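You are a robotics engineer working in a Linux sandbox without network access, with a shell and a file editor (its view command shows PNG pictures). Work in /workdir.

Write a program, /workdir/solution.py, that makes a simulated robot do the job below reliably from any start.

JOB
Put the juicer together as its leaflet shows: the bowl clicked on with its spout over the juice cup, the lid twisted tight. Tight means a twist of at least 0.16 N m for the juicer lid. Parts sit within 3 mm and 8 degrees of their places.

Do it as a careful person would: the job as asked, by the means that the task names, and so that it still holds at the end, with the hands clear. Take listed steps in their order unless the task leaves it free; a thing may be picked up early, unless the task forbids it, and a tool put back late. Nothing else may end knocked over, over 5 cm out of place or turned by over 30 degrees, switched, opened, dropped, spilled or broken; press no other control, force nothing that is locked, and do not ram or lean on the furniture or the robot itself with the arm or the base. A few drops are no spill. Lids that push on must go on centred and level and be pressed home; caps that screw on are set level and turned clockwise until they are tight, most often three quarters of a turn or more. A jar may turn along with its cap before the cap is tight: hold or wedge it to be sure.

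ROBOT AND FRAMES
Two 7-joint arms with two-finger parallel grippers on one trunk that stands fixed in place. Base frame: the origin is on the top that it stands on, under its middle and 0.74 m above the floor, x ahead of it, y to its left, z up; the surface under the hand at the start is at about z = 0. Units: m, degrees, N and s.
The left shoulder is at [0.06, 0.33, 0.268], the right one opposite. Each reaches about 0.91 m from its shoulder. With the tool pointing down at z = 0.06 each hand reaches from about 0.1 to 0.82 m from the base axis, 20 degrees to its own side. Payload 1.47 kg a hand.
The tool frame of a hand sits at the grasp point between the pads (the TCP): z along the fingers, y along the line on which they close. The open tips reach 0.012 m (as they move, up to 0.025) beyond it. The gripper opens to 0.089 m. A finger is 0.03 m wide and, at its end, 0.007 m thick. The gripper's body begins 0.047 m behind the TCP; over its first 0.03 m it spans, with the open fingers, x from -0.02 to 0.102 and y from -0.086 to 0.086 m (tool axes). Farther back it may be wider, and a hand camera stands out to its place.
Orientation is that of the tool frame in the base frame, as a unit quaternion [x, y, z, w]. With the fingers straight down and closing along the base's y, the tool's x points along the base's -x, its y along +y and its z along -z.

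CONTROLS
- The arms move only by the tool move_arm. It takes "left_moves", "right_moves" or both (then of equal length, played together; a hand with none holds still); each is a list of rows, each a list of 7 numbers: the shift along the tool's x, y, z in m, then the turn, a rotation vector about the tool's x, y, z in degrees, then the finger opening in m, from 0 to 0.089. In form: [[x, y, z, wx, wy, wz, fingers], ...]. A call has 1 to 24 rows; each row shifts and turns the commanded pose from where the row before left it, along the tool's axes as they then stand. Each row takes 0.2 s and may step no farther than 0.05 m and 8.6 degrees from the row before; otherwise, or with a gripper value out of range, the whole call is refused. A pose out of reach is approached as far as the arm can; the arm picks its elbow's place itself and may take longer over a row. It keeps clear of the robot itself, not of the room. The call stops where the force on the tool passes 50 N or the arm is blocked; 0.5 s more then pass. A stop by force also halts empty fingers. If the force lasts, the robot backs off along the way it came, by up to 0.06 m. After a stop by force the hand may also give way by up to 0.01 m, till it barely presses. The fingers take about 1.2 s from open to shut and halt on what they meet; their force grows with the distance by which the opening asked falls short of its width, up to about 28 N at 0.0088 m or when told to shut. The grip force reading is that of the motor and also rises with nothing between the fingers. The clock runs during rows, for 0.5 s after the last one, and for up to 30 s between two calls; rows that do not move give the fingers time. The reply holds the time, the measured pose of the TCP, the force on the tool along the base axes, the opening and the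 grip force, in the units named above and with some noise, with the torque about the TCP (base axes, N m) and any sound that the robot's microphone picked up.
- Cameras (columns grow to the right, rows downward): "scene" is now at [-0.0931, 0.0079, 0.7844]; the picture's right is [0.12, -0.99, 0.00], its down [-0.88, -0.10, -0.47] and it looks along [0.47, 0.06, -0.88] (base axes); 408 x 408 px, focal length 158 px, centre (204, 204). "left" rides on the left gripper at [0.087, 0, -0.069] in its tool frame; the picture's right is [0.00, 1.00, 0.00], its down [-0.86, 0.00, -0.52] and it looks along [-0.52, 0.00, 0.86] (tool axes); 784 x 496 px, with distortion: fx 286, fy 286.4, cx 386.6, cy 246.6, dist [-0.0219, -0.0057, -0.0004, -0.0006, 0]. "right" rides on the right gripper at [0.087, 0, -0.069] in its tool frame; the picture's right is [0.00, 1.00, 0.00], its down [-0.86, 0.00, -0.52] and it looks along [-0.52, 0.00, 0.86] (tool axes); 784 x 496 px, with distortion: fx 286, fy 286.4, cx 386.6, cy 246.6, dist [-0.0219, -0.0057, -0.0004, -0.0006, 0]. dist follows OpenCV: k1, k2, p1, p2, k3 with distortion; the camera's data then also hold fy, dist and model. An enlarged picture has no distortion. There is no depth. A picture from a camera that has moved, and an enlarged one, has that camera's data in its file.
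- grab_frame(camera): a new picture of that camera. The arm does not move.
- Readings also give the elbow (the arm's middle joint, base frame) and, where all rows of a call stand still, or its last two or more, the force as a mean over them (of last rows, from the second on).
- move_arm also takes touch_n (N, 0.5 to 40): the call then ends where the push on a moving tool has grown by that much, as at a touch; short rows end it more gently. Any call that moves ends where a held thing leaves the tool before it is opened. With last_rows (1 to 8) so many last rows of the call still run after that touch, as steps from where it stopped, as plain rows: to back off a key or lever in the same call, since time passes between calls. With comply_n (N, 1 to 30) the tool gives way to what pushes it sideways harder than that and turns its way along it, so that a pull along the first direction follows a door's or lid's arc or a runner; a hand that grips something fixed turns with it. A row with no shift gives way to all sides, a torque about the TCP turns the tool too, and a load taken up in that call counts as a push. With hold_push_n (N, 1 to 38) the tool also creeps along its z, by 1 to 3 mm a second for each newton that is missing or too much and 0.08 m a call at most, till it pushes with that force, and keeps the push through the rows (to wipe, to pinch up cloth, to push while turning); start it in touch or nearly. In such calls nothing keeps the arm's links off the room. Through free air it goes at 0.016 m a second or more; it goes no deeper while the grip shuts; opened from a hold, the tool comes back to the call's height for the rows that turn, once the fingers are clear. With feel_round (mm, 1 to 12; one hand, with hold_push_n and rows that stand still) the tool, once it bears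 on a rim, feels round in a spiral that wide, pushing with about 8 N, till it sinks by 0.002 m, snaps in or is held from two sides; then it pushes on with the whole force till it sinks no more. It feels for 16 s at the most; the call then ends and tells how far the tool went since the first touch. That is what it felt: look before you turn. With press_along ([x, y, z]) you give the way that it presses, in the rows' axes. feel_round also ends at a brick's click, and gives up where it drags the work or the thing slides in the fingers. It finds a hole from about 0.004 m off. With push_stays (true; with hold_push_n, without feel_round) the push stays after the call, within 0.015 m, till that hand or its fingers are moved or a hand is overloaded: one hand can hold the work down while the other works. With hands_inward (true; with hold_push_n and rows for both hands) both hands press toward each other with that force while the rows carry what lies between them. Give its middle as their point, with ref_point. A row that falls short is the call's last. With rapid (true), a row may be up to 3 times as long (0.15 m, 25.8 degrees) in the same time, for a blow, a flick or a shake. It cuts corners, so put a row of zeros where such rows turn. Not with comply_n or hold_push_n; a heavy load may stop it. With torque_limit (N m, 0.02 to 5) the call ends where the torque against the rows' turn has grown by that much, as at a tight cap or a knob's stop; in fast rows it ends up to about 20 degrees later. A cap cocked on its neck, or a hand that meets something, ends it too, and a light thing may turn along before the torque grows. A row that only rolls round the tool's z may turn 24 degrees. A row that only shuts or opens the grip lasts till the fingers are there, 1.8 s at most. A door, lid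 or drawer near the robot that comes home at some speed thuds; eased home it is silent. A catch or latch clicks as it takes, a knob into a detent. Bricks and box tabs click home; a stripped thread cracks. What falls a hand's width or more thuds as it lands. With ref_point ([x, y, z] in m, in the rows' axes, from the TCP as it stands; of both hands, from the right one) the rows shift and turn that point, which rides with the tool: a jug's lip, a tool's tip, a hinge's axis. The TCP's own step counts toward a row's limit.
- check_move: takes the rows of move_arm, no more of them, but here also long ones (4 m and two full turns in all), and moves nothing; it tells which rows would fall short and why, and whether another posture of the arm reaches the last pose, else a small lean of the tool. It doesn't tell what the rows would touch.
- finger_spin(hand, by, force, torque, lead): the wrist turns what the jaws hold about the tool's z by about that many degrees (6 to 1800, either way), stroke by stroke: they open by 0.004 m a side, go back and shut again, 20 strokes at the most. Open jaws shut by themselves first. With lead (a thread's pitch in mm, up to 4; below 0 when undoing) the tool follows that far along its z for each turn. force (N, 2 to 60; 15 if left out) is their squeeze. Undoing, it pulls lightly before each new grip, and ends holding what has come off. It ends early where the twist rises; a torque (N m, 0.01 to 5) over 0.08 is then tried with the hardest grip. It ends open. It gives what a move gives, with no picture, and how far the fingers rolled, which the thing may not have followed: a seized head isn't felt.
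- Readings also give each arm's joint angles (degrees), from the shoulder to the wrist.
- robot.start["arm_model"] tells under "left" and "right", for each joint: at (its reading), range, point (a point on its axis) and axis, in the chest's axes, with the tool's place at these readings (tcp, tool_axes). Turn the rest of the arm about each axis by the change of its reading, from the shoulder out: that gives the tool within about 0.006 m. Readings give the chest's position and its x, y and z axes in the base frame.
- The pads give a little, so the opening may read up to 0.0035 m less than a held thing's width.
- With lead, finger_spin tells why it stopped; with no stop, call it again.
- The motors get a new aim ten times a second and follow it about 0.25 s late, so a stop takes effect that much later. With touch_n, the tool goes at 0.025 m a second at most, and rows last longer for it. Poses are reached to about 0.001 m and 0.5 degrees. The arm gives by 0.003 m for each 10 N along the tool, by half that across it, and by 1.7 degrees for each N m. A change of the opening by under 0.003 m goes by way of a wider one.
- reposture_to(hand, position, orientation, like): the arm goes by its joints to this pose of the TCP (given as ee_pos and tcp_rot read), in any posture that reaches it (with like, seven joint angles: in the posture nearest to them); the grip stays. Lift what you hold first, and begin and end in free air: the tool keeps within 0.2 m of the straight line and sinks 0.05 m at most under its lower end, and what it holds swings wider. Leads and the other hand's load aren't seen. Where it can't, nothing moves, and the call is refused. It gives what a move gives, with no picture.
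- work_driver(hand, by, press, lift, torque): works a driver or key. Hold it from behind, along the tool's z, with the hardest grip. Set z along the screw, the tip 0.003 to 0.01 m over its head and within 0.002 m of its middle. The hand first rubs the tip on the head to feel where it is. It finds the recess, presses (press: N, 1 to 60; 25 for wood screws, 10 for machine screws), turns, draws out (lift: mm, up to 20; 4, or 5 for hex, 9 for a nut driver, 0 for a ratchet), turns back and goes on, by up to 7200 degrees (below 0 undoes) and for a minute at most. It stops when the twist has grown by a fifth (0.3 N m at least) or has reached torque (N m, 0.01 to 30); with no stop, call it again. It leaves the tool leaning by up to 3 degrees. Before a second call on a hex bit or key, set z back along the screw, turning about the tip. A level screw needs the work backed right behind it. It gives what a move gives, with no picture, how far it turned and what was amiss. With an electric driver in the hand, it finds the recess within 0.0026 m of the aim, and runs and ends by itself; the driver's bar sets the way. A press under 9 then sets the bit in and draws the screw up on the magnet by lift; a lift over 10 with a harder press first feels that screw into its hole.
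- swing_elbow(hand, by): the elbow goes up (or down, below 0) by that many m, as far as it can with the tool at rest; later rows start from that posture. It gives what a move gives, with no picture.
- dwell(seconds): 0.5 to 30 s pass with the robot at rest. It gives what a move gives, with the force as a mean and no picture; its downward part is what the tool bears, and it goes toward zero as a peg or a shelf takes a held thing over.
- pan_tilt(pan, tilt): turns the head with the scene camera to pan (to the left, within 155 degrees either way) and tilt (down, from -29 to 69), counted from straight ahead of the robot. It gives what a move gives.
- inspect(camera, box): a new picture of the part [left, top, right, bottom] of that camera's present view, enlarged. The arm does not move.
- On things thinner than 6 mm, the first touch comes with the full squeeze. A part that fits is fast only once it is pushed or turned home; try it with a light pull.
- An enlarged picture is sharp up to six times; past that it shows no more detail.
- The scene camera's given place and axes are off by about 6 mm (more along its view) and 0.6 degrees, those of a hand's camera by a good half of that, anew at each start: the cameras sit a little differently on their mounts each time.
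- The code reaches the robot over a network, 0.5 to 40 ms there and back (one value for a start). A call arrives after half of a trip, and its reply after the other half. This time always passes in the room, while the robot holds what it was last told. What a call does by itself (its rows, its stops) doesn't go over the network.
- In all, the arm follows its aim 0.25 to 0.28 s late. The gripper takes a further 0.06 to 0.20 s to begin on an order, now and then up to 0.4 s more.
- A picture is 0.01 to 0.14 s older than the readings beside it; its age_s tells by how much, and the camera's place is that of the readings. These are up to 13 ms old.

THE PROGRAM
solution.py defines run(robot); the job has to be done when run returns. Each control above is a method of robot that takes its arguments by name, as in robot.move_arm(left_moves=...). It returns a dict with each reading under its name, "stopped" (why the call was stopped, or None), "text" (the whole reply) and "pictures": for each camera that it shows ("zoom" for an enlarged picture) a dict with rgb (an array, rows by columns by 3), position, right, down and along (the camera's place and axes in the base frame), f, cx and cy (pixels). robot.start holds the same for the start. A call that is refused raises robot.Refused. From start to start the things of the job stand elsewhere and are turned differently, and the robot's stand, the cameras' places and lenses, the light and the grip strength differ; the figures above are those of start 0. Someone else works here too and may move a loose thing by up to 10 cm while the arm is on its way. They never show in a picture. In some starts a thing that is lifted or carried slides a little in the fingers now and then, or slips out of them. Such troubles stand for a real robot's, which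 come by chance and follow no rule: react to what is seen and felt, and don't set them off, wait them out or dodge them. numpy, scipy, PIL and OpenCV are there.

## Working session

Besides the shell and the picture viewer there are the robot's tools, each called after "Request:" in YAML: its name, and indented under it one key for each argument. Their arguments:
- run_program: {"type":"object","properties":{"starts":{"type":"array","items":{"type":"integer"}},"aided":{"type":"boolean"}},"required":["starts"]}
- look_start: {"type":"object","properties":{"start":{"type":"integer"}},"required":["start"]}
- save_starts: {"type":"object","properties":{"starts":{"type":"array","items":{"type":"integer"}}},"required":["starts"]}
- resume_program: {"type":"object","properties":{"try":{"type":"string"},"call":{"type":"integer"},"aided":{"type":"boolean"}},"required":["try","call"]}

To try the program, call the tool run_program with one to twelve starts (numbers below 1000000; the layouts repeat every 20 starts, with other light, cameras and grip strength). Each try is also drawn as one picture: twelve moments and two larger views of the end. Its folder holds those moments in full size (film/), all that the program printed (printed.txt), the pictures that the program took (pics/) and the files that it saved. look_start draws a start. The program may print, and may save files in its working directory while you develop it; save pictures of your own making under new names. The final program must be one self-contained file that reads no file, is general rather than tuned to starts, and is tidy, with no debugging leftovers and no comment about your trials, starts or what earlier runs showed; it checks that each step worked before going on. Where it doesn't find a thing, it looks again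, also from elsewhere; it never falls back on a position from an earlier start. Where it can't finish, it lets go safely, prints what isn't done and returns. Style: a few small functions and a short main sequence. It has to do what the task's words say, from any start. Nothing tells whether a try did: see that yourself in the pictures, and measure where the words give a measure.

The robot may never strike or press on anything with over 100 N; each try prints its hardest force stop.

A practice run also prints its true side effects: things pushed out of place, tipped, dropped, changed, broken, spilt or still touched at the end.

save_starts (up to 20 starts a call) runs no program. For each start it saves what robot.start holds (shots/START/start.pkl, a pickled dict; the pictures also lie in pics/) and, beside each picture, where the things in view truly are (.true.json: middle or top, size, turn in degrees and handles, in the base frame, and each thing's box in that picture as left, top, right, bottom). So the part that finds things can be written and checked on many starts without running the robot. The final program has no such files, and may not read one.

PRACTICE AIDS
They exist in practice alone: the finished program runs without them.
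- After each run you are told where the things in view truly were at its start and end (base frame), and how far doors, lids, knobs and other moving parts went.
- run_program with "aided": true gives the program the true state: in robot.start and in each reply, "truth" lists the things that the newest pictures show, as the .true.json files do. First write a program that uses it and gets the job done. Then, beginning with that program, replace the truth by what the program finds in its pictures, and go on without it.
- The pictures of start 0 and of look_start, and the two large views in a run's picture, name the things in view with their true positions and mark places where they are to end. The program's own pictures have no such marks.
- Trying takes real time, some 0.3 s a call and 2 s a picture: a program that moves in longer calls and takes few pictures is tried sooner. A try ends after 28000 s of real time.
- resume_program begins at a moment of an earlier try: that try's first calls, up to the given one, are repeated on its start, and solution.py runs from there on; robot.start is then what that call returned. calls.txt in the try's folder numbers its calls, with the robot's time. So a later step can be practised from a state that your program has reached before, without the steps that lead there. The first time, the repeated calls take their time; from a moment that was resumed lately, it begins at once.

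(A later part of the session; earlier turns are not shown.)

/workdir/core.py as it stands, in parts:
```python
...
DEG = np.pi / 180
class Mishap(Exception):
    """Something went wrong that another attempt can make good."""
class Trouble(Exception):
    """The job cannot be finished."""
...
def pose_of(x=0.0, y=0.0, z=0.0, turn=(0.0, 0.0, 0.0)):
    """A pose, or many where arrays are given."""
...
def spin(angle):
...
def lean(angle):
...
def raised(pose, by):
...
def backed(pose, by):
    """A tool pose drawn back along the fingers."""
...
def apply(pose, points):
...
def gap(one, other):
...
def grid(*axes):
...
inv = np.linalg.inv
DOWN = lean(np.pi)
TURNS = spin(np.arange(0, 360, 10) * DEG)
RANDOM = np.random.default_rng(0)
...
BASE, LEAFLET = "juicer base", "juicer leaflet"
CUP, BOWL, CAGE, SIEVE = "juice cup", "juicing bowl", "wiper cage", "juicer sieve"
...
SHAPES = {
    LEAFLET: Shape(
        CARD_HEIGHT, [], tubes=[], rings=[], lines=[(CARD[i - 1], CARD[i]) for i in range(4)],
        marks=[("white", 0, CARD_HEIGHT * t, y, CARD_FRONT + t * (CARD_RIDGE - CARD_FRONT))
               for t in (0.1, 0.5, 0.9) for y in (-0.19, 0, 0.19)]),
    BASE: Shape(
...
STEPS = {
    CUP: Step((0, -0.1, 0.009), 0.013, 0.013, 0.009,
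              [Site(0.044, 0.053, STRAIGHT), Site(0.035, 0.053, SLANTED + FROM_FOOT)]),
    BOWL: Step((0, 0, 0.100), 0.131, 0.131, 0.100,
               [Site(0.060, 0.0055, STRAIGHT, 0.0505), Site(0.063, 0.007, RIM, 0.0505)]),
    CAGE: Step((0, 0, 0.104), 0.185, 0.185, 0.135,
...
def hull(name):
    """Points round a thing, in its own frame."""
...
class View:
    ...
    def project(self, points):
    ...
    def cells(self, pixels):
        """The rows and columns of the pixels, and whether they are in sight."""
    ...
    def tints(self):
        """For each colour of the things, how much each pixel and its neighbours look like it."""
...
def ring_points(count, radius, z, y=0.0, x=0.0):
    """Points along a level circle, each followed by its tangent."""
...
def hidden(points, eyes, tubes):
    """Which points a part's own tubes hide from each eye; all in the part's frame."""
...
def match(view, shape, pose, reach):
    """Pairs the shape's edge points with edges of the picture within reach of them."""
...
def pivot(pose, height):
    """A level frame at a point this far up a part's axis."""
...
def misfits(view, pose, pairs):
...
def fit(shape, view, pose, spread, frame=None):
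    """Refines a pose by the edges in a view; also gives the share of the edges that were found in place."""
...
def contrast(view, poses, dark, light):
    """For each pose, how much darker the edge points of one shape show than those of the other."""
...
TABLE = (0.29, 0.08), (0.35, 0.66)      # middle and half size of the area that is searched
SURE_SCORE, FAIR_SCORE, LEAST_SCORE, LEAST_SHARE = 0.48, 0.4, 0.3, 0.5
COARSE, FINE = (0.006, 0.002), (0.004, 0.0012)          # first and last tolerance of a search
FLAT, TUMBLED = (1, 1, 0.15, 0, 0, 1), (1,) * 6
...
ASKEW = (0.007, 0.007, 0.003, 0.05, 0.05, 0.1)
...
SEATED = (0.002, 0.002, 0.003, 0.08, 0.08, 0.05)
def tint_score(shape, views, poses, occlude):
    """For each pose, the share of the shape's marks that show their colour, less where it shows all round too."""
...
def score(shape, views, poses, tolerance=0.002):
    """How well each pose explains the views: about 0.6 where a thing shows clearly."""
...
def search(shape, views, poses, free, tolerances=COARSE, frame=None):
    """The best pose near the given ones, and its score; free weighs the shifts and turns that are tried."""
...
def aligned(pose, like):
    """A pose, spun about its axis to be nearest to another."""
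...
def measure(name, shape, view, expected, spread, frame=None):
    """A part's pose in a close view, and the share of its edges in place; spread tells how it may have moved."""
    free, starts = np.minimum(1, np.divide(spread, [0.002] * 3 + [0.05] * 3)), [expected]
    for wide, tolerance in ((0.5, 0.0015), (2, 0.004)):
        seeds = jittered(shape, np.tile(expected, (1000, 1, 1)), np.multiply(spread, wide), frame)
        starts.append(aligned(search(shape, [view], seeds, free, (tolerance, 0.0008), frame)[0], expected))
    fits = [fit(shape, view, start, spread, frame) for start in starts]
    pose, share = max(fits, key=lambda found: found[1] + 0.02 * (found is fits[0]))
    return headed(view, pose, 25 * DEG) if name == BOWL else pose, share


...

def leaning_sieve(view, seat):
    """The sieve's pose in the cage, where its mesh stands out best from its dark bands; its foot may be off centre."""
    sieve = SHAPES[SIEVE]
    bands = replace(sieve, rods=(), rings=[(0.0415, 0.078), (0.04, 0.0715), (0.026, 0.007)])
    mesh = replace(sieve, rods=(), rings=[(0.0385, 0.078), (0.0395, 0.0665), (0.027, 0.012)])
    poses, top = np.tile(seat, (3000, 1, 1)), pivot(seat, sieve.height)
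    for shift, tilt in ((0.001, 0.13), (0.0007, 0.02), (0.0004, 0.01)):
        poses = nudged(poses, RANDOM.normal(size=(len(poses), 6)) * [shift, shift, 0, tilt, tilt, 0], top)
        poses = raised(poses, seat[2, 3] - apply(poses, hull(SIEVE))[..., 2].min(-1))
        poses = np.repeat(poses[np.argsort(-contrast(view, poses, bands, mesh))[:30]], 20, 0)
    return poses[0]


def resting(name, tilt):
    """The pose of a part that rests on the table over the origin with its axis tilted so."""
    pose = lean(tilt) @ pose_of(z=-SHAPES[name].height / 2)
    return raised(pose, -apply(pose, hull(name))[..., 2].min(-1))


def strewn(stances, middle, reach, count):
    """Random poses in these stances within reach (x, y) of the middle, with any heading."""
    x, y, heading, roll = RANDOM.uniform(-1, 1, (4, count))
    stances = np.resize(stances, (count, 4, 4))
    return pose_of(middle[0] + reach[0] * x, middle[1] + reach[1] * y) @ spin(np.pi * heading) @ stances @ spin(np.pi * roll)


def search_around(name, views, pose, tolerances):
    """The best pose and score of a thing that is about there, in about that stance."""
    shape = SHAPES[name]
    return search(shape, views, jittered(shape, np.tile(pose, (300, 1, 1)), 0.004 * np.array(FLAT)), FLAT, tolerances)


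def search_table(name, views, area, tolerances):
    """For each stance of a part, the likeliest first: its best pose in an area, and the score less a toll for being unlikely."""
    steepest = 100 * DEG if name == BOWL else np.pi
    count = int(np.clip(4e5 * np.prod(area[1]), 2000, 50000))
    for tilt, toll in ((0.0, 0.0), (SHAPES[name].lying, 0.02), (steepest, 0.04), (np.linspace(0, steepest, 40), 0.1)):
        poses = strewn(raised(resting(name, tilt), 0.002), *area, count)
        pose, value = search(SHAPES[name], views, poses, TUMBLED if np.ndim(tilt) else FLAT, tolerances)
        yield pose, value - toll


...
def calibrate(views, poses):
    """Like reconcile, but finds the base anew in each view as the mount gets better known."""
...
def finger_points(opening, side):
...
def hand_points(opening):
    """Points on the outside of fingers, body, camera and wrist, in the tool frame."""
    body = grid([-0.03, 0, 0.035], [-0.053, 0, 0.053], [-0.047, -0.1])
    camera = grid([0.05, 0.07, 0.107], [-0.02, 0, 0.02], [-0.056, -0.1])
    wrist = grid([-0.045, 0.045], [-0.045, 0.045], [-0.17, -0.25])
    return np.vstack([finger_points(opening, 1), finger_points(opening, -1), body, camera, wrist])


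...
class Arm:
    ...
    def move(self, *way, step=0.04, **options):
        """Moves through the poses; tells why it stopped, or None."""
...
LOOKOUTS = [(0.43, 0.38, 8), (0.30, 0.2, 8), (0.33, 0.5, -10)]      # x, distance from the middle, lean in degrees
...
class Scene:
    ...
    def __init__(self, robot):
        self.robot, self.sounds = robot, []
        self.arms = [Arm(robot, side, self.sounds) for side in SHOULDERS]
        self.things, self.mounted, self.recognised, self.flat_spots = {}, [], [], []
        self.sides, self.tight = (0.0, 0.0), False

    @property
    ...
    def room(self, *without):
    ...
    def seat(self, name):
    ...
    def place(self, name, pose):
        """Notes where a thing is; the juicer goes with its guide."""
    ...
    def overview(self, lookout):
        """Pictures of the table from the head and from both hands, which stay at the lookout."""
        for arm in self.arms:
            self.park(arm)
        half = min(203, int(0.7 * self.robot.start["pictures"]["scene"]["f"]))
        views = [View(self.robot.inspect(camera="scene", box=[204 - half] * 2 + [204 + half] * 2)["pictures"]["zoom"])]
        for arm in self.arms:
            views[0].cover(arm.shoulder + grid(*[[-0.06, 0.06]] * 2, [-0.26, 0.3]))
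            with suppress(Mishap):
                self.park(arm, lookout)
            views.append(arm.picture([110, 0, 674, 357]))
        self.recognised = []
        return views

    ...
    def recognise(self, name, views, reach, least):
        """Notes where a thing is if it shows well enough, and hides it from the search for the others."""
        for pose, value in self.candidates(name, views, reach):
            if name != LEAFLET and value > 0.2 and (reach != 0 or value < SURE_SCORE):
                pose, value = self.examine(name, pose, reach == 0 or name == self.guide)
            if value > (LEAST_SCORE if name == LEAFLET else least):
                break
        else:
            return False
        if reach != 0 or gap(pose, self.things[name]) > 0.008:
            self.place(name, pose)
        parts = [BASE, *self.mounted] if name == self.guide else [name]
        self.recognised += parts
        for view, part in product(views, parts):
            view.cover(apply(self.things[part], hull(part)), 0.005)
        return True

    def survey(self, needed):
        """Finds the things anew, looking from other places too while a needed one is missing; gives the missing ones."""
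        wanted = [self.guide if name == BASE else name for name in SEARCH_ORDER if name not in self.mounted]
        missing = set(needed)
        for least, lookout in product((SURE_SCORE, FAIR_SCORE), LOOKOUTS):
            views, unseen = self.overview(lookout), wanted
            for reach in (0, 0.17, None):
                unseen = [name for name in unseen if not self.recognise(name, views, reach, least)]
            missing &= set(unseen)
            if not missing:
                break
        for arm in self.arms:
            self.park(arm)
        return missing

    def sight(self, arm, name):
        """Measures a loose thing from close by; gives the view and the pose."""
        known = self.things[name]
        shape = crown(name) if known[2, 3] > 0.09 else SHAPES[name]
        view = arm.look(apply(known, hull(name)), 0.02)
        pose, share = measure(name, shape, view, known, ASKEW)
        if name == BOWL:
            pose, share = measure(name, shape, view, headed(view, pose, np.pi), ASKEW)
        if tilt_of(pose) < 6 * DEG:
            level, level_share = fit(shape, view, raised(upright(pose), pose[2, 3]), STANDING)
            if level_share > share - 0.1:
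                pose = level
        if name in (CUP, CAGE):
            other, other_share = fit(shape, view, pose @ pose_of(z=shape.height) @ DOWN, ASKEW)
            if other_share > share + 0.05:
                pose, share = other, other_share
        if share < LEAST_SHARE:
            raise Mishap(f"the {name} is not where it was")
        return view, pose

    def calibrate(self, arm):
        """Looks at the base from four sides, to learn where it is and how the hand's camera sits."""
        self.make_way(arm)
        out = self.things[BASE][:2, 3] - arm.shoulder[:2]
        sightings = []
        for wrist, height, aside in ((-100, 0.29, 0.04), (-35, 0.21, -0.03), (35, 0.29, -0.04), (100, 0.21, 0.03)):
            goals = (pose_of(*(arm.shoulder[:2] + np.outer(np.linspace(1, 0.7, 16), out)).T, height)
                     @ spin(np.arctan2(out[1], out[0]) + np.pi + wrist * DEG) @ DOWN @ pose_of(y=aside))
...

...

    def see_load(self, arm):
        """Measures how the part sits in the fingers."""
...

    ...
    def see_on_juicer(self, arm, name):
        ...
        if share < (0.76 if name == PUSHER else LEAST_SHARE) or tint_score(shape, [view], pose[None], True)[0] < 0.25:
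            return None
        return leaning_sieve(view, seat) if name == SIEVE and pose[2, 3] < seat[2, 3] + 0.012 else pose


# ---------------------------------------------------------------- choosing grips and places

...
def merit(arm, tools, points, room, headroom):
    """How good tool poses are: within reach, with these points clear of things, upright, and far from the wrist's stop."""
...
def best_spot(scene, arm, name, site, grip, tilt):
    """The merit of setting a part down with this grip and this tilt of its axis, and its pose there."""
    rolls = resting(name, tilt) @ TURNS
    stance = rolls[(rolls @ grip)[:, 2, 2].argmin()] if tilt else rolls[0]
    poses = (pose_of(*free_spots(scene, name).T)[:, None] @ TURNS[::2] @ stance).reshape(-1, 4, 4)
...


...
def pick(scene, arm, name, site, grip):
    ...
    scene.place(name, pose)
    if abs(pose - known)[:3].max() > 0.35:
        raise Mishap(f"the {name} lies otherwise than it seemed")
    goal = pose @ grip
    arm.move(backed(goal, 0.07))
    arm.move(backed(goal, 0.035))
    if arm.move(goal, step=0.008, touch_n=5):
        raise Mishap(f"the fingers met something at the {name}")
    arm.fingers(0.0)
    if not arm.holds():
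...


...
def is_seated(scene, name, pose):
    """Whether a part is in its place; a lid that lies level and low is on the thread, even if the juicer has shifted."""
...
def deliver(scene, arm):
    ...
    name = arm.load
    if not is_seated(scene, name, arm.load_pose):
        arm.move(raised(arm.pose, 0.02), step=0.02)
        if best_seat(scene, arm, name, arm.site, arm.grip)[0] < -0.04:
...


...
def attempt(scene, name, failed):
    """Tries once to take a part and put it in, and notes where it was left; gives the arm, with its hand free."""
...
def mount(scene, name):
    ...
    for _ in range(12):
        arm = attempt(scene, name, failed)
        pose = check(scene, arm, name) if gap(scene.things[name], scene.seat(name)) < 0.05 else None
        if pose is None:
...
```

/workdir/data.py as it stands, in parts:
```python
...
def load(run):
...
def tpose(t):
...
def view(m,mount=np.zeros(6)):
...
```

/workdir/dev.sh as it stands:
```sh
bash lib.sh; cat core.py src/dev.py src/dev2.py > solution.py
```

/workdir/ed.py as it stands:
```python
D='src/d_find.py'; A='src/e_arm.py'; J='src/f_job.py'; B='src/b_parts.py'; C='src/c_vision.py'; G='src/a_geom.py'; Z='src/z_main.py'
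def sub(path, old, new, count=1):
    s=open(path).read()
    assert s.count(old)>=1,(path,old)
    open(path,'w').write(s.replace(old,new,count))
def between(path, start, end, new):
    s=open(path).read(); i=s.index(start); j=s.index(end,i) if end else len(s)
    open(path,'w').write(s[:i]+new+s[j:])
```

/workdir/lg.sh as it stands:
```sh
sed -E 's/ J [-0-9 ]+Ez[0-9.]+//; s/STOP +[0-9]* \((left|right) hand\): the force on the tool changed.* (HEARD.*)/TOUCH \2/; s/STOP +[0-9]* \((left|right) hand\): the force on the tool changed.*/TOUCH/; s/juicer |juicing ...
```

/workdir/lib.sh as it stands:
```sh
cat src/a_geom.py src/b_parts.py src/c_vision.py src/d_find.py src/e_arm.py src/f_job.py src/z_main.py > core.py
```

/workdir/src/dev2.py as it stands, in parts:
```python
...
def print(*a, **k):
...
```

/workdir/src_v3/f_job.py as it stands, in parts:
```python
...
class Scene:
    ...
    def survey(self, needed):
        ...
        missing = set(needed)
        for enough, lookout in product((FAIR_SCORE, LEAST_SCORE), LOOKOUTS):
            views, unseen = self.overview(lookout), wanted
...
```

View /workdir/v/a.png

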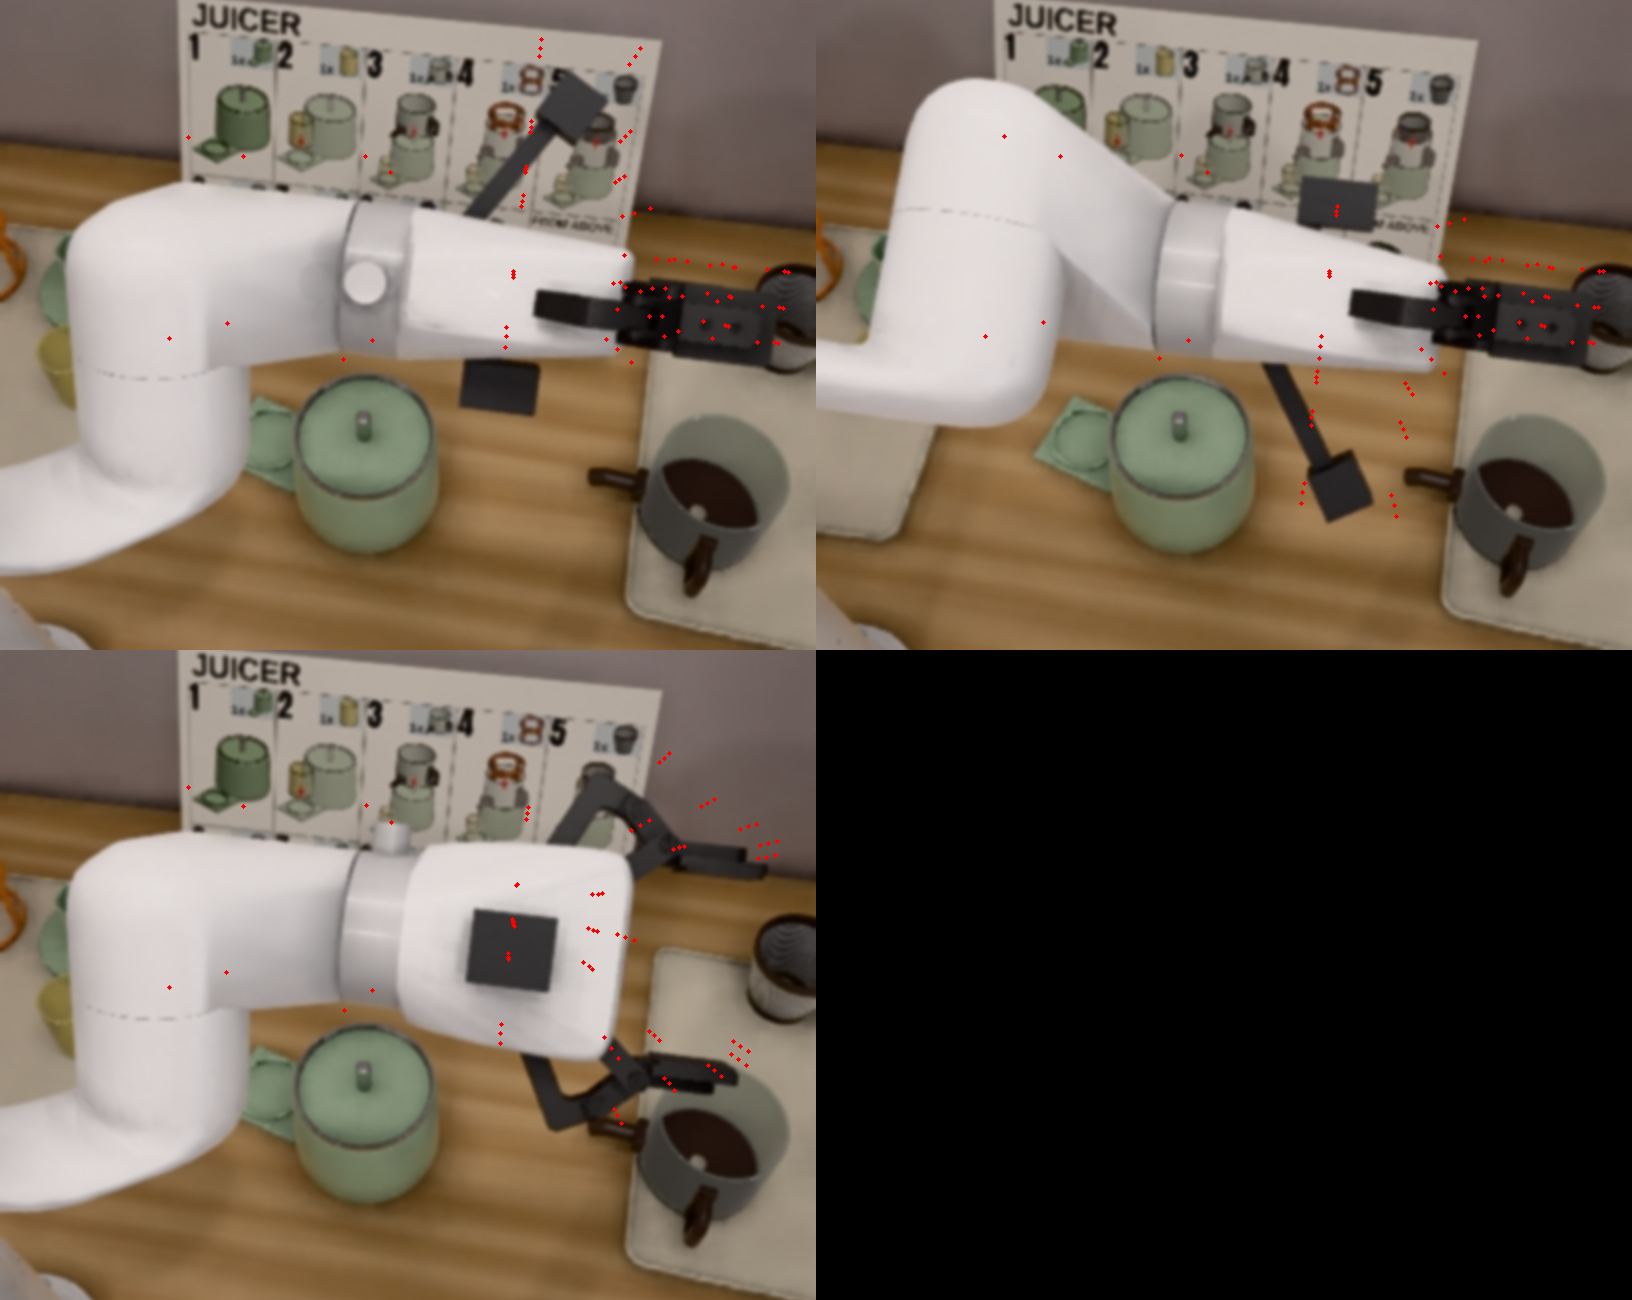

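```bash
cd /workdir && cat > /tmp/e2.py <<'EOF'
from ed import *
sub(A,'''    wrist = grid([-0.045, 0.045], [-0.045, 0.045], [-0.17, -0.25])
    return np.vstack([finger_points(opening, 1), finger_points(opening, -1), body, camera, wrist])''',
'''    box = grid([-0.058], [-0.02, 0, 0.02], [-0.083, -0.125])
    wrist = grid([-0.045, 0, 0.045], [-0.045, 0, 0.045], [-0.17, -0.25])
    return np.vstack([finger_points(opening, 1), finger_points(opening, -1), body, camera, box, wrist])''')
between(D,"def resting(","def search_around",'''def resting(name, tilt):
    """The poses, spun about its axis, of a part that rests on the table over the origin with this tilt."""
    poses = lean(tilt) @ pose_of(z=-SHAPES[name].height / 2) @ TURNS
    return raised(poses, -apply(poses, hull(name))[..., 2].min(-1))


def strewn(stances, middle, reach, count):
    """Random poses in these stances within reach (x, y) of the middle, with any heading."""
    x, y, heading = RANDOM.uniform(-1, 1, (3, count))
    return pose_of(middle[0] + reach[0] * x, middle[1] + reach[1] * y) @ spin(np.pi * heading) @ np.resize(stances, (count, 4, 4))


''')
sub(D,'''    for tilt, toll in ((0.0, 0.0), (SHAPES[name].lying, 0.02), (steepest, 0.04), (np.linspace(0, steepest, 40), 0.1)):
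        poses = strewn(raised(resting(name, tilt), 0.002), *area, count)
        pose, value = search(SHAPES[name], views, poses, TUMBLED if np.ndim(tilt) else FLAT, tolerances)
''','''    for tilts, toll in (([0.0], 0.0), ([SHAPES[name].lying], 0.02), ([steepest], 0.04), (np.linspace(0, steepest, 40), 0.1)):
        poses = strewn(raised(np.array([resting(name, tilt) for tilt in tilts]), 0.002), *area, count)
        pose, value = search(SHAPES[name], views, poses, TUMBLED if len(tilts) > 1 else FLAT, tolerances)
''')
sub(J,"rolls = resting(name, tilt) @ TURNS\n","rolls = resting(name, tilt)\n")
sub(J,"stance = rolls[(rolls @ grip)[:, 2, 2].argmin()] if tilt else rolls[0]","stance = rolls[(rolls @ grip)[:, 2, 2].argmin()]")
sub(D,"SURE_SCORE, FAIR_SCORE, LEAST_SCORE, LEAST_SHARE = 0.48, 0.4, 0.3, 0.5","SURE_SCORE, FAIR_SCORE, LEAST_SCORE, LEAST_SHARE = 0.5, 0.43, 0.35, 0.5")
sub(J,"product((SURE_SCORE, FAIR_SCORE), LOOKOUTS)","product((FAIR_SCORE, LEAST_SCORE), LOOKOUTS)")
sub(J,"if value > (LEAST_SCORE if name == LEAFLET else least):","if value > (LEAST_SCORE if name == LEAFLET else least):")
EOF
python /tmp/e2.py; grep -n "LEAST_SCORE\|FAIR_SCORE\|SURE_SCORE" src/*.py; grep -h "FIND juicer leaflet\|FIND leaflet" runs/02*/log.txt | awk '{print $4,$5}' | sort | tr '\n' ';' | cut -c1-900
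```

```text
src/d_find.py:4:SURE_SCORE, FAIR_SCORE, LEAST_SCORE, LEAST_SHARE = 0.5, 0.43, 0.35, 0.5
src/dev2.py:35:        if not (reach == 0 and r[1] > SURE_SCORE): log('  FIND', n, reach, '%.2f' % r[1], fmt(r[0]), err(n, r[0]))
src/f_job.py:94:            if name != LEAFLET and value > 0.2 and (reach != 0 or value < SURE_SCORE):
src/f_job.py:96:            if value > (LEAST_SCORE if name == LEAFLET else least):
src/f_job.py:112:        for least, lookout in product((FAIR_SCORE, LEAST_SCORE), LOOKOUTS):
0 0.39;0 0.39;0 0.39;0 0.40;0.17 0.40;0.17 0.40;0.17 0.40;0.17 0.41;None 0.40;None 0.41;None 0.41;None 0.41;None 0.47;None 0.48;None 0.50;None 0.52;None 0.52;None 0.52;None 0.53;None 0.54;None 0.54;None 0.54;None 0.54;None 0.55;None 0.55;None 0.56;None 0.61;None 0.65;None 0.65;None 0.70;None 0.74;
```

```bash
cd /workdir && W=170 bash lg.sh runs/024_start7 | grep -vE "park|calibrate|SIGHT base" | awk '/PLAN sieve/{f=1} f' | head -60
```

```text
PLAN sieve right 0 (324.0 -428.5 3.8 y147 t0.0) lean 0
141 240s r pick>travel (364.6 -439.3 163.4 y-103 t0.0) F [0.3, -0.3, -0.6] Tz -0.02 w30.6  
  SIGHT sieve (321.0 -427.3 3.5 y147 t0.0) d(1.0 -0.3 -0.5) Tt0 [0.61, 0.95, 0.96, 0.95]
143 242s r pick (361.2 -437.3 163.6 y-103 t0.1) F [0.2, -1.2, -0.1] Tz 0.0 w30.6  
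144 243s r pick (359.6 -436.1 128.1 y-103 t0.2) F [-0.5, -0.5, 0.1] Tz 0.0 w30.6  
145 245s r pick (361.5 -436.5 93.2 y-103 t0.2) F [-0.2, 0.5, 0.0] Tz 0.0 w30.6  
146 246s r pick>fingers (361.3 -436.4 92.9 y-103 t0.2) F [-0.4, -0.7, -0.5] Tz 0.02 w5.9  
147 247s r  (359.7 -436.7 113.1 y-103 t0.1) F [-0.2, 0.5, -1.0] Tz -0.02 w5.9  
148 251s r lower>size_up>travel (257.9 -54.3 129.3 y-124 t0.1) F [-0.6, 0.2, 0.3] Tz 0.01 w0.0 STOP  18 (right hand): the held thing left the tool; the commanded pose is 
PRINT the sieve has left the fingers; trying again
149 252s r let_go>fingers (257.5 -55.8 127.9 y-124 t0.1) F [-0.5, 0.2, -1.1] Tz 0.0 w11.5  
150 253s r let_go>fingers (257.5 -55.8 127.9 y-124 t0.1) F [1.3, 0.3, 0.2] Tz 0.01 w22.1  
151 255s r let_go (258.5 -56.9 189.4 y-124 t0.0) F [-0.2, -0.6, 0.9] Tz 0.02 w22.1  
  FIND sieve 0 0.02 (242.8 -32.4 1.0 y157 t0.0) d(231.8 192.6 3.0) !! Tt78
  FIND sieve 0.17 0.21 (75.6 -41.4 78.1 y-143 t132.2) d(41.2 200.5 15.0) !! Tt78
  FIND sieve None 0.38 (574.3 -558.0 45.0 y-45 t90.0) d(524.4 -330.3 8.0) !! Tt78
  SLOW find 10s
  FIND auger 0 0.40 (547.3 -297.5 5.6 y52 t0.0) d(6.3 6.5 5.6) !! Tt0
  FIND sieve 0 0.02 (209.4 -3.9 -0.4 y-165 t0.0) d(198.4 221.1 1.6) !! Tt78
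  FIND auger 0.17 0.54 (522.5 -288.2 49.1 y173 t113.9) d(13.7 0.5 -5.7) !! Tt0
  FIND sieve 0.17 0.19 (49.5 -36.4 42.8 y-130 t91.6) d(35.9 227.5 4.7) !! Tt78
  SLOW find 9s
  FIND sieve None 0.23 (568.3 561.0 31.4 y7 t79.0) d(522.3 801.6 1.9) !! Tt78
  SLOW find 10s
  FIND leaflet 0 0.39 (503.0 55.5 1.5 y0 t0.0) d 9
  FIND sieve 0 0.02 (205.8 -13.6 1.7 y-20 t0.0) d(194.8 211.4 3.7) !! Tt78
  FIND leaflet 0.17 0.41 (503.9 55.5 0.0 y1 t0.0) d 10
  FIND sieve 0.17 0.17 (35.4 48.8 31.6 y16 t79.0) d(29.1 235.8 2.1) !! Tt78
  SLOW find 8s
  FIND leaflet None 0.41 (504.2 55.4 0.0 y1 t0.0) d 10
  FIND sieve None 0.26 (458.1 671.1 31.2 y-66 t79.0) d(418.2 921.1 1.6) !! Tt78
  SLOW find 10s
  FIND auger 0 0.48 (520.0 -283.9 50.2 y-22 t113.9) d(10.4 3.1 -4.7) !! Tt0
  FIND sieve 0 0.02 (206.9 -16.7 -1.6 y-161 t0.0) d(195.9 208.3 0.4) !! Tt78
  FIND auger 0.17 0.66 (541.5 -304.2 1.3 y93 t0.0) d(0.5 -0.2 1.3) Tt0
  FIND sieve 0.17 0.20 (69.2 -35.9 78.5 y142 t133.8) d(35.3 205.5 14.5) !! Tt78
  SLOW find 8s
  FIND sieve None 0.30 (515.6 603.1 32.3 y101 t79.0) d(542.9 828.3 2.7) !! Tt78
  FIND auger 0 0.47 (541.4 -305.3 0.6 y-40 t0.0) d(0.4 -1.3 0.6) Tt0
  FIND sieve 0 0.02 (206.0 -14.3 -0.1 y-161 t0.0) d(195.0 210.7 1.9) !! Tt78
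  FIND auger 0.17 0.54 (529.6 -294.8 71.1 y117 t148.1) d(2.1 -6.5 -1.0) !! Tt0
  FIND sieve 0.17 0.14 (26.3 -34.2 31.8 y-7 t79.0) d(24.9 227.9 2.2) !! Tt78
  SLOW find 9s
  FIND sieve None 0.31 (362.0 616.6 74.4 y29 t124.3) d(352.4 809.4 15.4) !! Tt78
  SLOW find 10s
  FIND leaflet 0 0.40 (503.8 55.9 0.3 y1 t0.0) d 10
  FIND auger 0 0.32 (532.8 -286.3 70.2 y137 t148.1) d(9.2 6.5 -1.9) !! Tt0
  FIND sieve 0 0.02 (205.6 -15.6 1.7 y-161 t0.0) d(194.6 209.4 3.7) !! Tt78
  FIND leaflet 0.17 0.40 (503.9 53.3 0.0 y0 t0.0) d 9
  FIND auger 0.17 0.49 (521.5 -284.0 50.6 y-98 t112.4) d(12.8 3.8 -3.3) !! Tt0
  FIND sieve 0.17 0.15 (29.0 47.9 32.5 y-6 t79.0) d(23.9 235.1 2.9) !! Tt78
  FIND leaflet None 0.40 (503.8 55.9 0.0 y1 t0.0) d 10
  FIND sieve None 0.31 (76.3 651.2 40.2 y111 t88.2) d(65.3 837.3 4.4) !! Tt78
  SLOW find 9s
188 422s r check>see_on_juicer>travel (160.0 130.8 251.8 y-111 t0.5) F [-0.1, 0.5, -0.5] Tz 0.01 w22.1  
  JUICER True d(0.2 -0.7 0.0) dy0.1 Tt0 [0.71, 0.7, 0.66]
  ON sieve ('(24.5 1.7 10.2 y-0 t20.0)', 'd(159.3 364.3 113.9) !! Tt78', False) [0.71, 0.7, 0.66, 0.51, 0.49, 0.54]
190 427s r check>nudge>travel (164.2 130.4 235.1 y-127 t0.1) F [0.6, -0.5, -0.7] Tz -0.02 w0.0  
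191 427s r check>nudge>travel (164.4 130.7 228.5 y-127 t0.1) F [0.0, 0.0, -0.1] Tz 0.01 w0.0  
192 430s r check>nudge (165.0 129.8 164.9 y-127 t0.1) F [0.0, 0.1, -0.6] Tz 0.05 w0.0  
```

```bash
cd /workdir && grep -h "^  ON " runs/02[1-4]*/log.txt | sed -E 's/juicer |juicing |wiper |juice //g; s/ y-?[0-9]+//' | awk '{n=$2; print}' | sort | sed -E "s/\[.*, ([0-9.]+, [0-9.]+, [0-9.]+)\]/[\1]/; s/[(']//g" | awk '{printf "%s\n",$0}' | cut -c6-120 | grep -E "sieve|cage|False|!!" | head -70
```

```text
auger -0.5 -0.9 -3.4 t2.0), d-1.1 -1.5 -3.4) !! Tt0, True) [0.74, 0.78, 0.8]
cage -0.1 -0.5 -0.4 t0.3), d-0.2 -0.3 -0.4) Tt0, True) [0.88, 0.87, 0.63]
cage -0.1 0.4 0.4 t0.2), d0.1 0.4 0.4) Tt0, True) [0.8, 0.56, 0.64]
cage -0.2 0.0 -0.1 t0.2), d0.3 -0.0 -0.1) Tt0, True) [0.88, 0.88, 0.57]
cage -0.7 -0.5 0.1 t0.2), d0.7 -0.5 0.1) Tt0, True) [0.85, 0.84, 0.59]
cage 0.1 -0.1 -0.1 t0.1), d0.4 0.1 -0.1) Tt0, True) [0.92, 0.92, 0.65]
cage 0.1 -0.1 -0.1 t0.2), d0.1 -0.4 -0.1) Tt0, True) [0.9, 0.9, 0.9]
cage 0.2 0.2 0.8 t0.1), d-0.5 0.3 0.8) Tt0, True) [0.83, 0.83, 0.55]
cage 0.2 0.3 -0.4 t0.1), d-0.6 -0.0 -0.4) Tt0, True) [0.79, 0.64, 0.6]
cage 0.5 0.2 -0.2 t0.1), d-0.1 -0.1 -0.2) Tt0, True) [0.92, 0.91, 0.6]
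cage 0.6 -0.2 0.6 t0.2), d-0.2 -0.6 0.6) Tt0, True) [0.9, 0.89, 0.9]
cage 0.9 -0.0 -0.3 t0.3), d-0.2 -0.8 -0.3) Tt0, True) [0.86, 0.84, 0.72]
cup -0.2 -0.1 -9.5 t0.4), d1.1 -0.6 -0.5) Tt0, False) [0.44, 0.87, 0.88]
cup 0.0 1.8 -9.3 t0.1), d0.0 -0.2 -0.3) Tt0, False) [0.46, 0.94, 0.94]
cup 0.3 -0.1 2.0 t6.0), d-1.0 0.4 -1.2) Tt6, False) [0.39, 0.83, 0.87]
lid 2.4 -2.7 -0.2 t0.4), d-0.2 0.3 -0.2) Tt0, False) [0.53, 0.95, 0.95]
sieve -0.2 -14.0 5.8 t11.2), d1.8 -0.1 0.0) Tt10, False) [0.65, 0.69, 0.71]
sieve -0.2 2.0 0.4 t0.9), d-2.5 3.5 0.4) !! Tt0, True) [0.73, 0.78, 0.76]
sieve -0.6 -2.6 0.4 t0.9), d-0.3 2.1 0.4) Tt0, False) [0.72, 0.83, 0.83]
sieve -1.2 -0.9 1.2 t2.3), d1.0 -1.1 1.2) Tt0, True) [0.66, 0.8, 0.64]
sieve -1.5 -0.4 0.3 t0.6), d-1.7 2.3 0.3) Tt0, True) [0.79, 0.71, 0.64]
sieve -1.8 2.0 0.2 t0.5), d-2.6 2.6 0.2) !! Tt0, True) [0.86, 0.86, 0.87]
sieve -11.2 -4.3 12.6 t14.3), d153.5 352.3 117.4) !! Tt78, False) [0.47, 0.46, 0.51]
sieve -11.4 -3.9 5.0 t9.7), d150.5 351.1 110.4) !! Tt78, False) [0.5, 0.55, 0.55]
sieve -2.6 4.0 1.4 t2.6), d-1.8 4.7 1.3) !! Tt0, False) [0.62, 0.79, 0.6]
sieve -23.6 -2.9 8.4 t16.5), d145.3 345.9 112.8) !! Tt78, False) [0.46, 0.51, 0.57]
sieve -25.6 3.4 9.2 t18.0), d142.7 346.6 113.2) !! Tt78, False) [0.45, 0.52, 0.58]
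sieve -4.0 -1.4 1.0 t1.9), d1.9 1.1 1.0) Tt0, False) [0.67, 0.8, 0.64]
sieve -4.7 1.6 0.5 t1.0), d4.4 3.2 0.5) !! Tt0, False) [0.63, 0.83, 0.67]
sieve -6.0 -15.4 6.7 t13.1), d1.0 -0.4 -0.3) Tt12, False) [0.67, 0.74, 0.72]
sieve 0.3 1.2 0.3 t0.5), d-0.5 0.1 0.2) Tt0, True) [0.61, 0.82, 0.69]
sieve 0.5 -1.0 0.4 t0.8), d0.7 0.9 0.4) Tt0, True) [0.74, 0.68, 0.73]
sieve 0.8 -0.9 0.5 t0.9), d0.2 -0.3 0.5) Tt0, True) [0.78, 0.74, 0.71]
sieve 1.2 1.9 0.0 t0.1), d2.2 0.3 0.0) Tt0, True) [0.76, 0.75, 0.73]
sieve 1.5 0.2 1.0 t1.9), d-1.6 0.4 0.9) Tt0, True) [0.84, 0.68, 0.65]
sieve 10.4 10.5 6.3 t12.3), d-1.7 -0.2 0.4) Tt10, False) [0.61, 0.63, 0.61]
sieve 12.9 -8.3 6.3 t12.1), d0.6 1.3 0.4) Tt11, False) [0.57, 0.62, 0.69]
sieve 14.6 -4.6 6.8 t13.1), d-1.5 2.1 0.8) Tt10, False) [0.66, 0.65, 0.65]
sieve 23.8 -1.9 8.5 t16.5), d161.4 364.4 112.9) !! Tt78, False) [0.44, 0.47, 0.54]
sieve 23.8 2.5 8.6 t16.9), d160.5 365.4 112.9) !! Tt78, False) [0.43, 0.53, 0.46]
sieve 24.5 1.7 10.2 t20.0), d159.3 364.3 113.9) !! Tt78, False) [0.51, 0.49, 0.54]
sieve 4.2 0.9 2.0 t3.8), d-0.2 1.3 1.9) Tt0, True) [0.73, 0.86, 0.61]
sieve 9.5 10.4 5.9 t11.5), d-3.1 2.6 0.1) !! Tt12, False) [0.61, 0.64, 0.69]
sieve 9.8 -6.2 4.4 t8.5), d-2.4 4.0 -2.0) !! Tt13, False) [0.59, 0.61, 0.62]
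sieve False [0.49, 0.52, 0.56]
sieve False [0.39, 0.5, 0.5]
```

```bash
cd /workdir && bash lib.sh && cat > t20.py <<'EOF'
from data import *
import glob
sieve = SHAPES[SIEVE]
bands = replace(sieve, rods=(), rings=[(0.0415, 0.078), (0.04, 0.0715), (0.026, 0.007)])
mesh = replace(sieve, rods=(), rings=[(0.0385, 0.078), (0.0395, 0.0665), (0.027, 0.012)])
for run in sorted(glob.glob('runs/02[0-4]*')):
    try: M=load(run)
    except Exception as e: continue
    for m in M:
        if m.get('name')==SIEVE and 'see_on_juicer' in m['stack']:
            v=view(m,m['mount']); seat=m['things'][BASE]@pose_of(*STEPS[SIEVE].seat)
            p,share=measure(SIEVE,sieve,v,seat,SEATED,pivot(seat,sieve.height))
            q=leaning_sieve(v,seat)
            t=m['truth'][SIEVE]; inside=np.linalg.norm(np.subtract(t['centre'][:2],seat[:2,3]))<.03
            print(run[5:],m['n'],inside,t['tilt'],'share %.2f tint %.2f con %.3f score %.2f'%(share,tint_score(sieve,[v],p[None],True)[0],contrast(v,q[None],bands,mesh)[0],score(sieve,[v],p[None],.001)[0]))
EOF
python t20.py
```

```text
020_start2 117 True 0 share 0.72 tint 0.54 con 0.097 score 0.44
021_start0 118 True 10 share 0.73 tint 0.68 con 0.157 score 0.54
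021_start0 125 True 0 share 0.71 tint 0.63 con 0.160 score 0.50
021_start1 154 True 13 share 0.60 tint 0.56 con 0.126 score 0.39
021_start1 161 True 0 share 0.79 tint 0.48 con 0.156 score 0.36
021_start1 169 True 0 share 0.78 tint 0.62 con 0.168 score 0.49
021_start3 140 True 0 share 0.83 tint 0.67 con 0.113 score 0.59
021_start3 147 True 0 share 0.83 tint 0.61 con 0.143 score 0.50
021_start4 236 True 10 share 0.69 tint 0.70 con 0.168 score 0.49
021_start4 244 True 0 share 0.84 tint 0.51 con 0.164 score 0.42
021_start5 121 True 11 share 0.79 tint 0.64 con 0.173 score 0.53
021_start5 129 True 0 share 0.70 tint 0.56 con 0.143 score 0.46
021_start6 173 True 12 share 0.69 tint 0.62 con 0.143 score 0.44
021_start6 180 True 0 share 0.73 tint 0.44 con 0.179 score 0.32
023_start3 194 True 0 share 0.84 tint 0.58 con 0.146 score 0.52
023_start3 201 True 0 share 0.80 tint 0.58 con 0.132 score 0.47
023_start3 209 True 0 share 0.80 tint 0.56 con 0.130 score 0.45
024_start10 128 True 0 share 0.86 tint 0.42 con 0.136 score 0.42
024_start11 167 True 12 share 0.67 tint 0.61 con 0.168 score 0.38
024_start11 174 True 0 share 0.74 tint 0.57 con 0.134 score 0.45
024_start7 189 False 78 share 0.50 tint 0.31 con 0.065 score 0.21
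024_start7 196 False 78 share 0.59 tint 0.46 con 0.089 score 0.30
024_start7 204 False 78 share 0.56 tint 0.39 con 0.085 score 0.24
024_start7 212 False 78 share 0.48 tint 0.56 con 0.084 score 0.32
024_start7 230 False 78 share 0.50 tint 0.25 con 0.062 score 0.15
024_start7 267 False 78 share 0.58 tint 0.40 con 0.074 score 0.24
024_start7 274 False 78 share 0.55 tint 0.38 con 0.066 score 0.26
024_start7 282 False 78 share 0.58 tint 0.31 con 0.065 score 0.20
024_start7 290 False 78 share 0.53 tint 0.28 con 0.070 score 0.18
024_start8 145 True 10 share 0.67 tint 0.61 con 0.146 score 0.45
024_start8 152 True 0 share 0.86 tint 0.59 con 0.167 score 0.48
```

```bash
cd /workdir && cat > t20.py <<'EOF'
from data import *
import glob
sieve = SHAPES[SIEVE]
for run in sorted(glob.glob('runs/0[12]*')):
    try: M=load(run)
    except Exception as e: continue
    o=[]
    for m in M:
        if m.get('name') in (SIEVE,CAGE) and 'see_on_juicer' in m['stack'] and 'things' in m:
            v=view(m,m['mount']); seat=m['things'][BASE]@pose_of(*STEPS[SIEVE].seat)
            t=m['truth'][SIEVE]; inside=np.linalg.norm(np.subtract(t['centre'][:2],seat[:2,3]))<.03
            P=ring_points(60,0.0445,0.069)[:,:3]
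            r,c,seen=v.cells(v.project(apply(seat,P))); seen&=~hidden(P,apply(inv(seat),v.eye[None])[0],SHAPES[CAGE].tubes)
            o.append('%s%.2f'%('IN' if inside else 'no',v.tints['orange'][r,c][seen].mean()))
    if o: print(run[5:],*o)
EOF
python t20.py
```

```text
018_start2 no0.98 IN0.44
020_start2 no1.00 IN0.26
021_start0 no1.00 IN0.48 IN0.22
021_start1 no0.88 IN0.22 IN0.13 IN0.17
021_start3 no1.00 IN0.19 IN0.20
021_start4 no0.97 IN0.41 IN0.56
021_start5 no1.00 IN0.43 IN0.18
021_start6 no1.00 IN0.41 IN0.39
023_start3 no0.99 IN0.17 IN0.14 IN0.17
024_start10 no0.98 IN0.06
024_start11 no0.93 IN0.30 IN0.31
024_start7 no0.99 no0.99 no0.99 no1.00 no0.99 no1.00 no1.00 no0.97 no1.00 no1.00
024_start8 no0.99 IN0.27 IN0.29
```

```bash
cd /workdir && grep -H "MOVED" runs/0[12]*/log.txt | sed -E 's/runs\///; s/\/log.txt: +MOVED//' | awk '{k=$1" "$2" "$3; if(!(k in s)){s[k]=1; print}}' | cut -c1-130 | head -50
```

```text
015_start4/log.txt:  OTHER MOVED juicer base (342.4 208.2 0.0 y-104 t0.0) T(271.6 235.8 0 y-103 t0)
015_start9/log.txt:  LOCATE wiper cage T(414.0 502.0 4 y-89 t0) MOVED 67
021_start1 juice cup [0.244, 0.601, 0.037] [0.195, 0.581, 0.037] 0
021_start1 juicer base [0.241, 0.175, 0.066] [0.243, 0.178, 0.069] 2
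021_start6 juicer lid [0.325, 0.239, 0.037] [0.358, 0.163, 0.037] 0
023_start1 juice cup [0.245, 0.601, 0.057] [0.364, 0.232, 0.194] 0
023_start3 juice cup [0.323, 0.491, 0.058] [0.202, 0.117, 0.194] 1
023_start3 juicing bowl [0.324, -0.178, 0.047] [0.323, -0.176, 0.052] 1
023_start3 wiper cage [0.453, 0.53, 0.064] [0.452, 0.531, 0.07] 0
023_start3 juicer sieve [0.481, -0.361, 0.063] [0.398, 0.075, 0.242] 7
023_start3 auger [0.279, -0.423, 0.041] [0.283, -0.422, 0.039] 0
023_start3 auger [0.281, -0.42, 0.059] [0.281, -0.42, 0.069] 0
023_start3 auger [0.181, 0.09, 0.119] [0.202, 0.138, 0.257] 1
023_start3 auger [0.202, 0.138, 0.257] [0.31, 0.138, 0.252] 1
023_start3 auger [0.31, 0.138, 0.252] [0.311, 0.137, 0.257] 0
023_start3 juicer lid [0.445, 0.398, 0.062] [0.406, 0.087, 0.251] 0
023_start3 pusher [0.267, 0.385, 0.061] [0.267, 0.386, 0.065] 0
023_start3 pusher [0.327, 0.244, 0.317] [0.311, 0.133, 0.316] 0
```

```bash
cd /workdir && cat > /tmp/e3.py <<'EOF'
from ed import *
sub(D,'''        starts.append(aligned(search(shape, [view], seeds, free, (tolerance, 0.0008), frame)[0], expected))
''','''        found, _ = search(shape, [view], seeds, free, (tolerance, 0.0008), frame)
        starts.append(found if name == BASE else aligned(found, expected))
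''')
sub(D,'''def leaning_sieve(''','''def right_way_round(shape, view, pose):
    """The pose, or the one with the ends swapped where that has clearly more edges in place."""
    swapped, _ = fit(shape, view, pose @ pose_of(z=shape.height) @ DOWN, ASKEW)
    votes = [np.sign(0.0005 - abs(misfits(view, one, match(view, shape, one, 0.0008)))).sum() for one in (pose, swapped)]
    return swapped if votes[1] > votes[0] + 10 else pose


def cage_is_empty(view, seat):
    """Whether the orange inside of the cage's rim shows, which the sieve would hide."""
    points = ring_points(60, 0.0445, 0.069)[:, :3]
    rows, columns, seen = view.cells(view.project(apply(seat, points)))
    seen &= ~hidden(points, apply(inv(seat), view.eye[None])[0], SHAPES[CAGE].tubes)
    return (view.tints["orange"][rows, columns] * seen).sum() > 0.72 * seen.sum()


def leaning_sieve(''')
between(J,"        if name in (CUP, CAGE):\n            other","    def calibrate(self, arm)",'''        if share < LEAST_SHARE:
            raise Mishap(f"the {name} is not where it was")
        return view, right_way_round(shape, view, pose) if name in (CUP, CAGE) else pose

''')
sub(J,'''            return None
        return leaning_sieve(view, seat) if name == SIEVE and pose[2, 3] < seat[2, 3] + 0.012 else pose
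''','''            return None
        if name == SIEVE and pose[2, 3] < seat[2, 3] + 0.012:
            return None if cage_is_empty(view, seat) else leaning_sieve(view, seat)
        return pose
''')
EOF
python /tmp/e3.py; bash lib.sh; cat > t21.py <<'EOF'
from data import *
import glob
for run in sorted(glob.glob('runs/02[1-4]*')):
    try: M=load(run)
    except Exception as e: continue
    o=[]
    for m in M:
        n=m.get('name')
        if n in (CUP,CAGE) and 'sight' in m['stack'] and 'things' in m:
            v=view(m,m['mount']); t=m['truth'][n]; sh=SHAPES[n]
            if t['tilt']<3: p=tpose(t)
            else:
                a=np.radians(-90); c=t['centre']
                if run[-2:]!='12' or m['n']<100: continue
                p=pose_of(*c)@spin(a)@lean(90*DEG)@pose_of(z=-sh.height/2)
            p,s=measure(n,sh,v,p,ASKEW)
            q,_=fit(sh,v,p@pose_of(z=sh.height)@DOWN,ASKEW)
            o.append('%s%d:%d/%d'%(n[-3:],t['tilt'],*[np.sign(0.0005 - abs(misfits(v, one, match(v, sh, one, 0.0008)))).sum() for one in (p, q)]))
    if o: print(run[5:],*o)
EOF
python t21.py
```

```text
021_start0 cup0:178/98 age0:410/55
021_start1 cup0:146/84 cup0:180/101 age0:441/11
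021_start3 cup0:179/100 age0:448/-72
021_start4 cup0:114/61 cup0:180/103 age0:442/119
021_start5 cup0:182/104 age0:433/118
021_start6 cup0:181/102 cup0:179/100 age0:455/-37
023_start1 cup0:177/97
023_start3 cup0:177/100 age0:473/-95 age0:489/151
024_start1 cup0:182/101
024_start10 cup0:176/97 age0:449/67
024_start11 cup0:178/100 cup0:182/102 cup0:182/102 age0:447/101
024_start12 cup0:183/102 cup90:94/114 cup90:153/86 cup90:102/114 cup90:178/96 cup90:102/121 cup90:114/87 cup90:94/124
024_start13 cup0:181/104
024_start7 cup0:180/104 cup0:179/102 age0:456/72
024_start8 cup0:180/100 age0:417/126
024_start9 cup0:175/100
```

```bash
cd /workdir && sed -i "s|o.append('%s%d:%d/%d'.*|o.append('%s%d:'%(n[-3:],t['tilt'])+'/'.join('%d-%d'%((g:=abs(misfits(v, one, match(v, sh, one, 0.0008)))<0.0005).sum(),(~g).sum()) for one in (p,q)))|; s/n in (CUP,CAGE)/n in (CUP,)/; s/02\[1-4\]/0[12]/" t21.py && python t21.py | tail -18; python - <<'EOF'
from data import *
print([ (m['n'],m['stack'][-12:]) for m in load('runs/024_start12') if m.get('name')==CUP and 'sight' in m['stack']])
EOF
```

```text
018_start2 cup0:181-3/103-1
020_start2 cup0:184-0/104-0
021_start0 cup0:181-3/101-3
021_start1 cup0:157-11/85-1 cup0:181-1/102-1
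021_start3 cup0:179-0/101-1
021_start4 cup0:114-0/61-0 cup0:181-1/103-0
021_start5 cup0:182-0/104-0
021_start6 cup0:182-1/102-0 cup0:179-0/101-1
023_start1 cup0:179-2/100-3
023_start3 cup0:178-1/101-1
024_start1 cup0:182-0/102-1
024_start10 cup0:180-4/100-3
024_start11 cup0:181-3/101-1 cup0:183-1/103-1 cup0:182-0/103-1
024_start12 cup0:183-0/102-0 cup90:94-2/145-31 cup90:169-16/94-8 cup90:101-1/150-32 cup90:182-4/99-3 cup90:102-0/152-31 cup90:119-5/100-13 cup90:100-2/150-36
024_start13 cup0:182-1/104-0
024_start7 cup0:182-2/104-0 cup0:181-2/103-1
024_start8 cup0:181-1/101-1
024_start9 cup0:179-4/102-2
[(32, 'look>picture'), (50, 'look>picture'), (64, 'look>picture'), (75, 'look>picture'), (88, 'look>picture'), (105, 'look>picture'), (116, 'look>picture'), (129, 'look>picture'), (139, 'look>picture'), (154, 'look>picture'), (164, 'look>picture'), (176, 'look>picture')]
```

```bash
cd /workdir && cat > /tmp/e4.py <<'EOF'
from ed import *
sub(D,'''    votes = [np.sign(0.0005 - abs(misfits(view, one, match(view, shape, one, 0.0008)))).sum() for one in (pose, swapped)]
    return swapped if votes[1] > votes[0] + 10 else pose
''','''    votes = [np.where(abs(misfits(view, one, match(view, shape, one, 0.0008))) < 0.0005, 1, -2.5).sum() for one in (pose, swapped)]
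    return swapped if votes[1] > votes[0] + 5 else pose
''')
sub(J,"if value > (LEAST_SCORE if name == LEAFLET else least):","if value > (0.3 if name == LEAFLET else least):")
sub(J,'''        if reach != 0 or gap(pose, self.things[name]) > 0.008:
            self.place(name, pose)
''','''        if reach != 0 or gap(pose, self.things[name]) > 0.008:
            self.place(name, pose)
            if name == BASE:
                self.uncalibrated = list(self.arms)
''')
sub(J,"        self.sides, self.tight = (0.0, 0.0), False\n","        self.sides, self.tight, self.uncalibrated = (0.0, 0.0), False, []\n")
between(J,"        for arm in self.arms:\n            for _ in range(4):","    def see_load",'''
    def measure_base(self):
        """Calibrates both hands on the base, where it has been found anew."""
        for _ in range(10):
            if not self.uncalibrated:
                return
            try:
                self.calibrate(self.uncalibrated[0])
                del self.uncalibrated[0]
            except Mishap:
                self.survey([BASE])
        raise Trouble("the base cannot be measured")

''')
sub(J,'''        arm = attempt(scene, name, failed)
''','''        scene.measure_base()
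        arm = attempt(scene, name, failed)
''')
sub(J,'''    if abs(pose - known)[:3].max() > 0.35:
        raise Mishap(f"the {name} lies otherwise than it seemed")
    goal = pose @ grip
    arm.move(backed(goal, 0.07))
    arm.move(backed(goal, 0.035))
    if arm.move(goal, step=0.008, touch_n=5):
        raise Mishap(f"the fingers met something at the {name}")
''','''    goal = pose @ grip
    if abs(pose - known)[:3].max() > 0.35 or merit(arm, goal[None], arm.points, scene.room(name), 0.05)[0] < -0.04:
        raise Mishap(f"the {name} lies otherwise than it seemed")
    if any(arm.move(backed(goal, back), step=0.008, touch_n=5) for back in (0.07, 0.035, 0)):
        raise Mishap(f"the fingers met something at the {name}")
''')
sub(J,"    if not is_seated(scene, name, arm.load_pose):\n        arm.move(raised","    if name == BOWL or not is_seated(scene, name, arm.load_pose):\n        arm.move(raised")
EOF
python /tmp/e4.py; bash dev.sh; python -c "import core"
```

```text
(no output)
```

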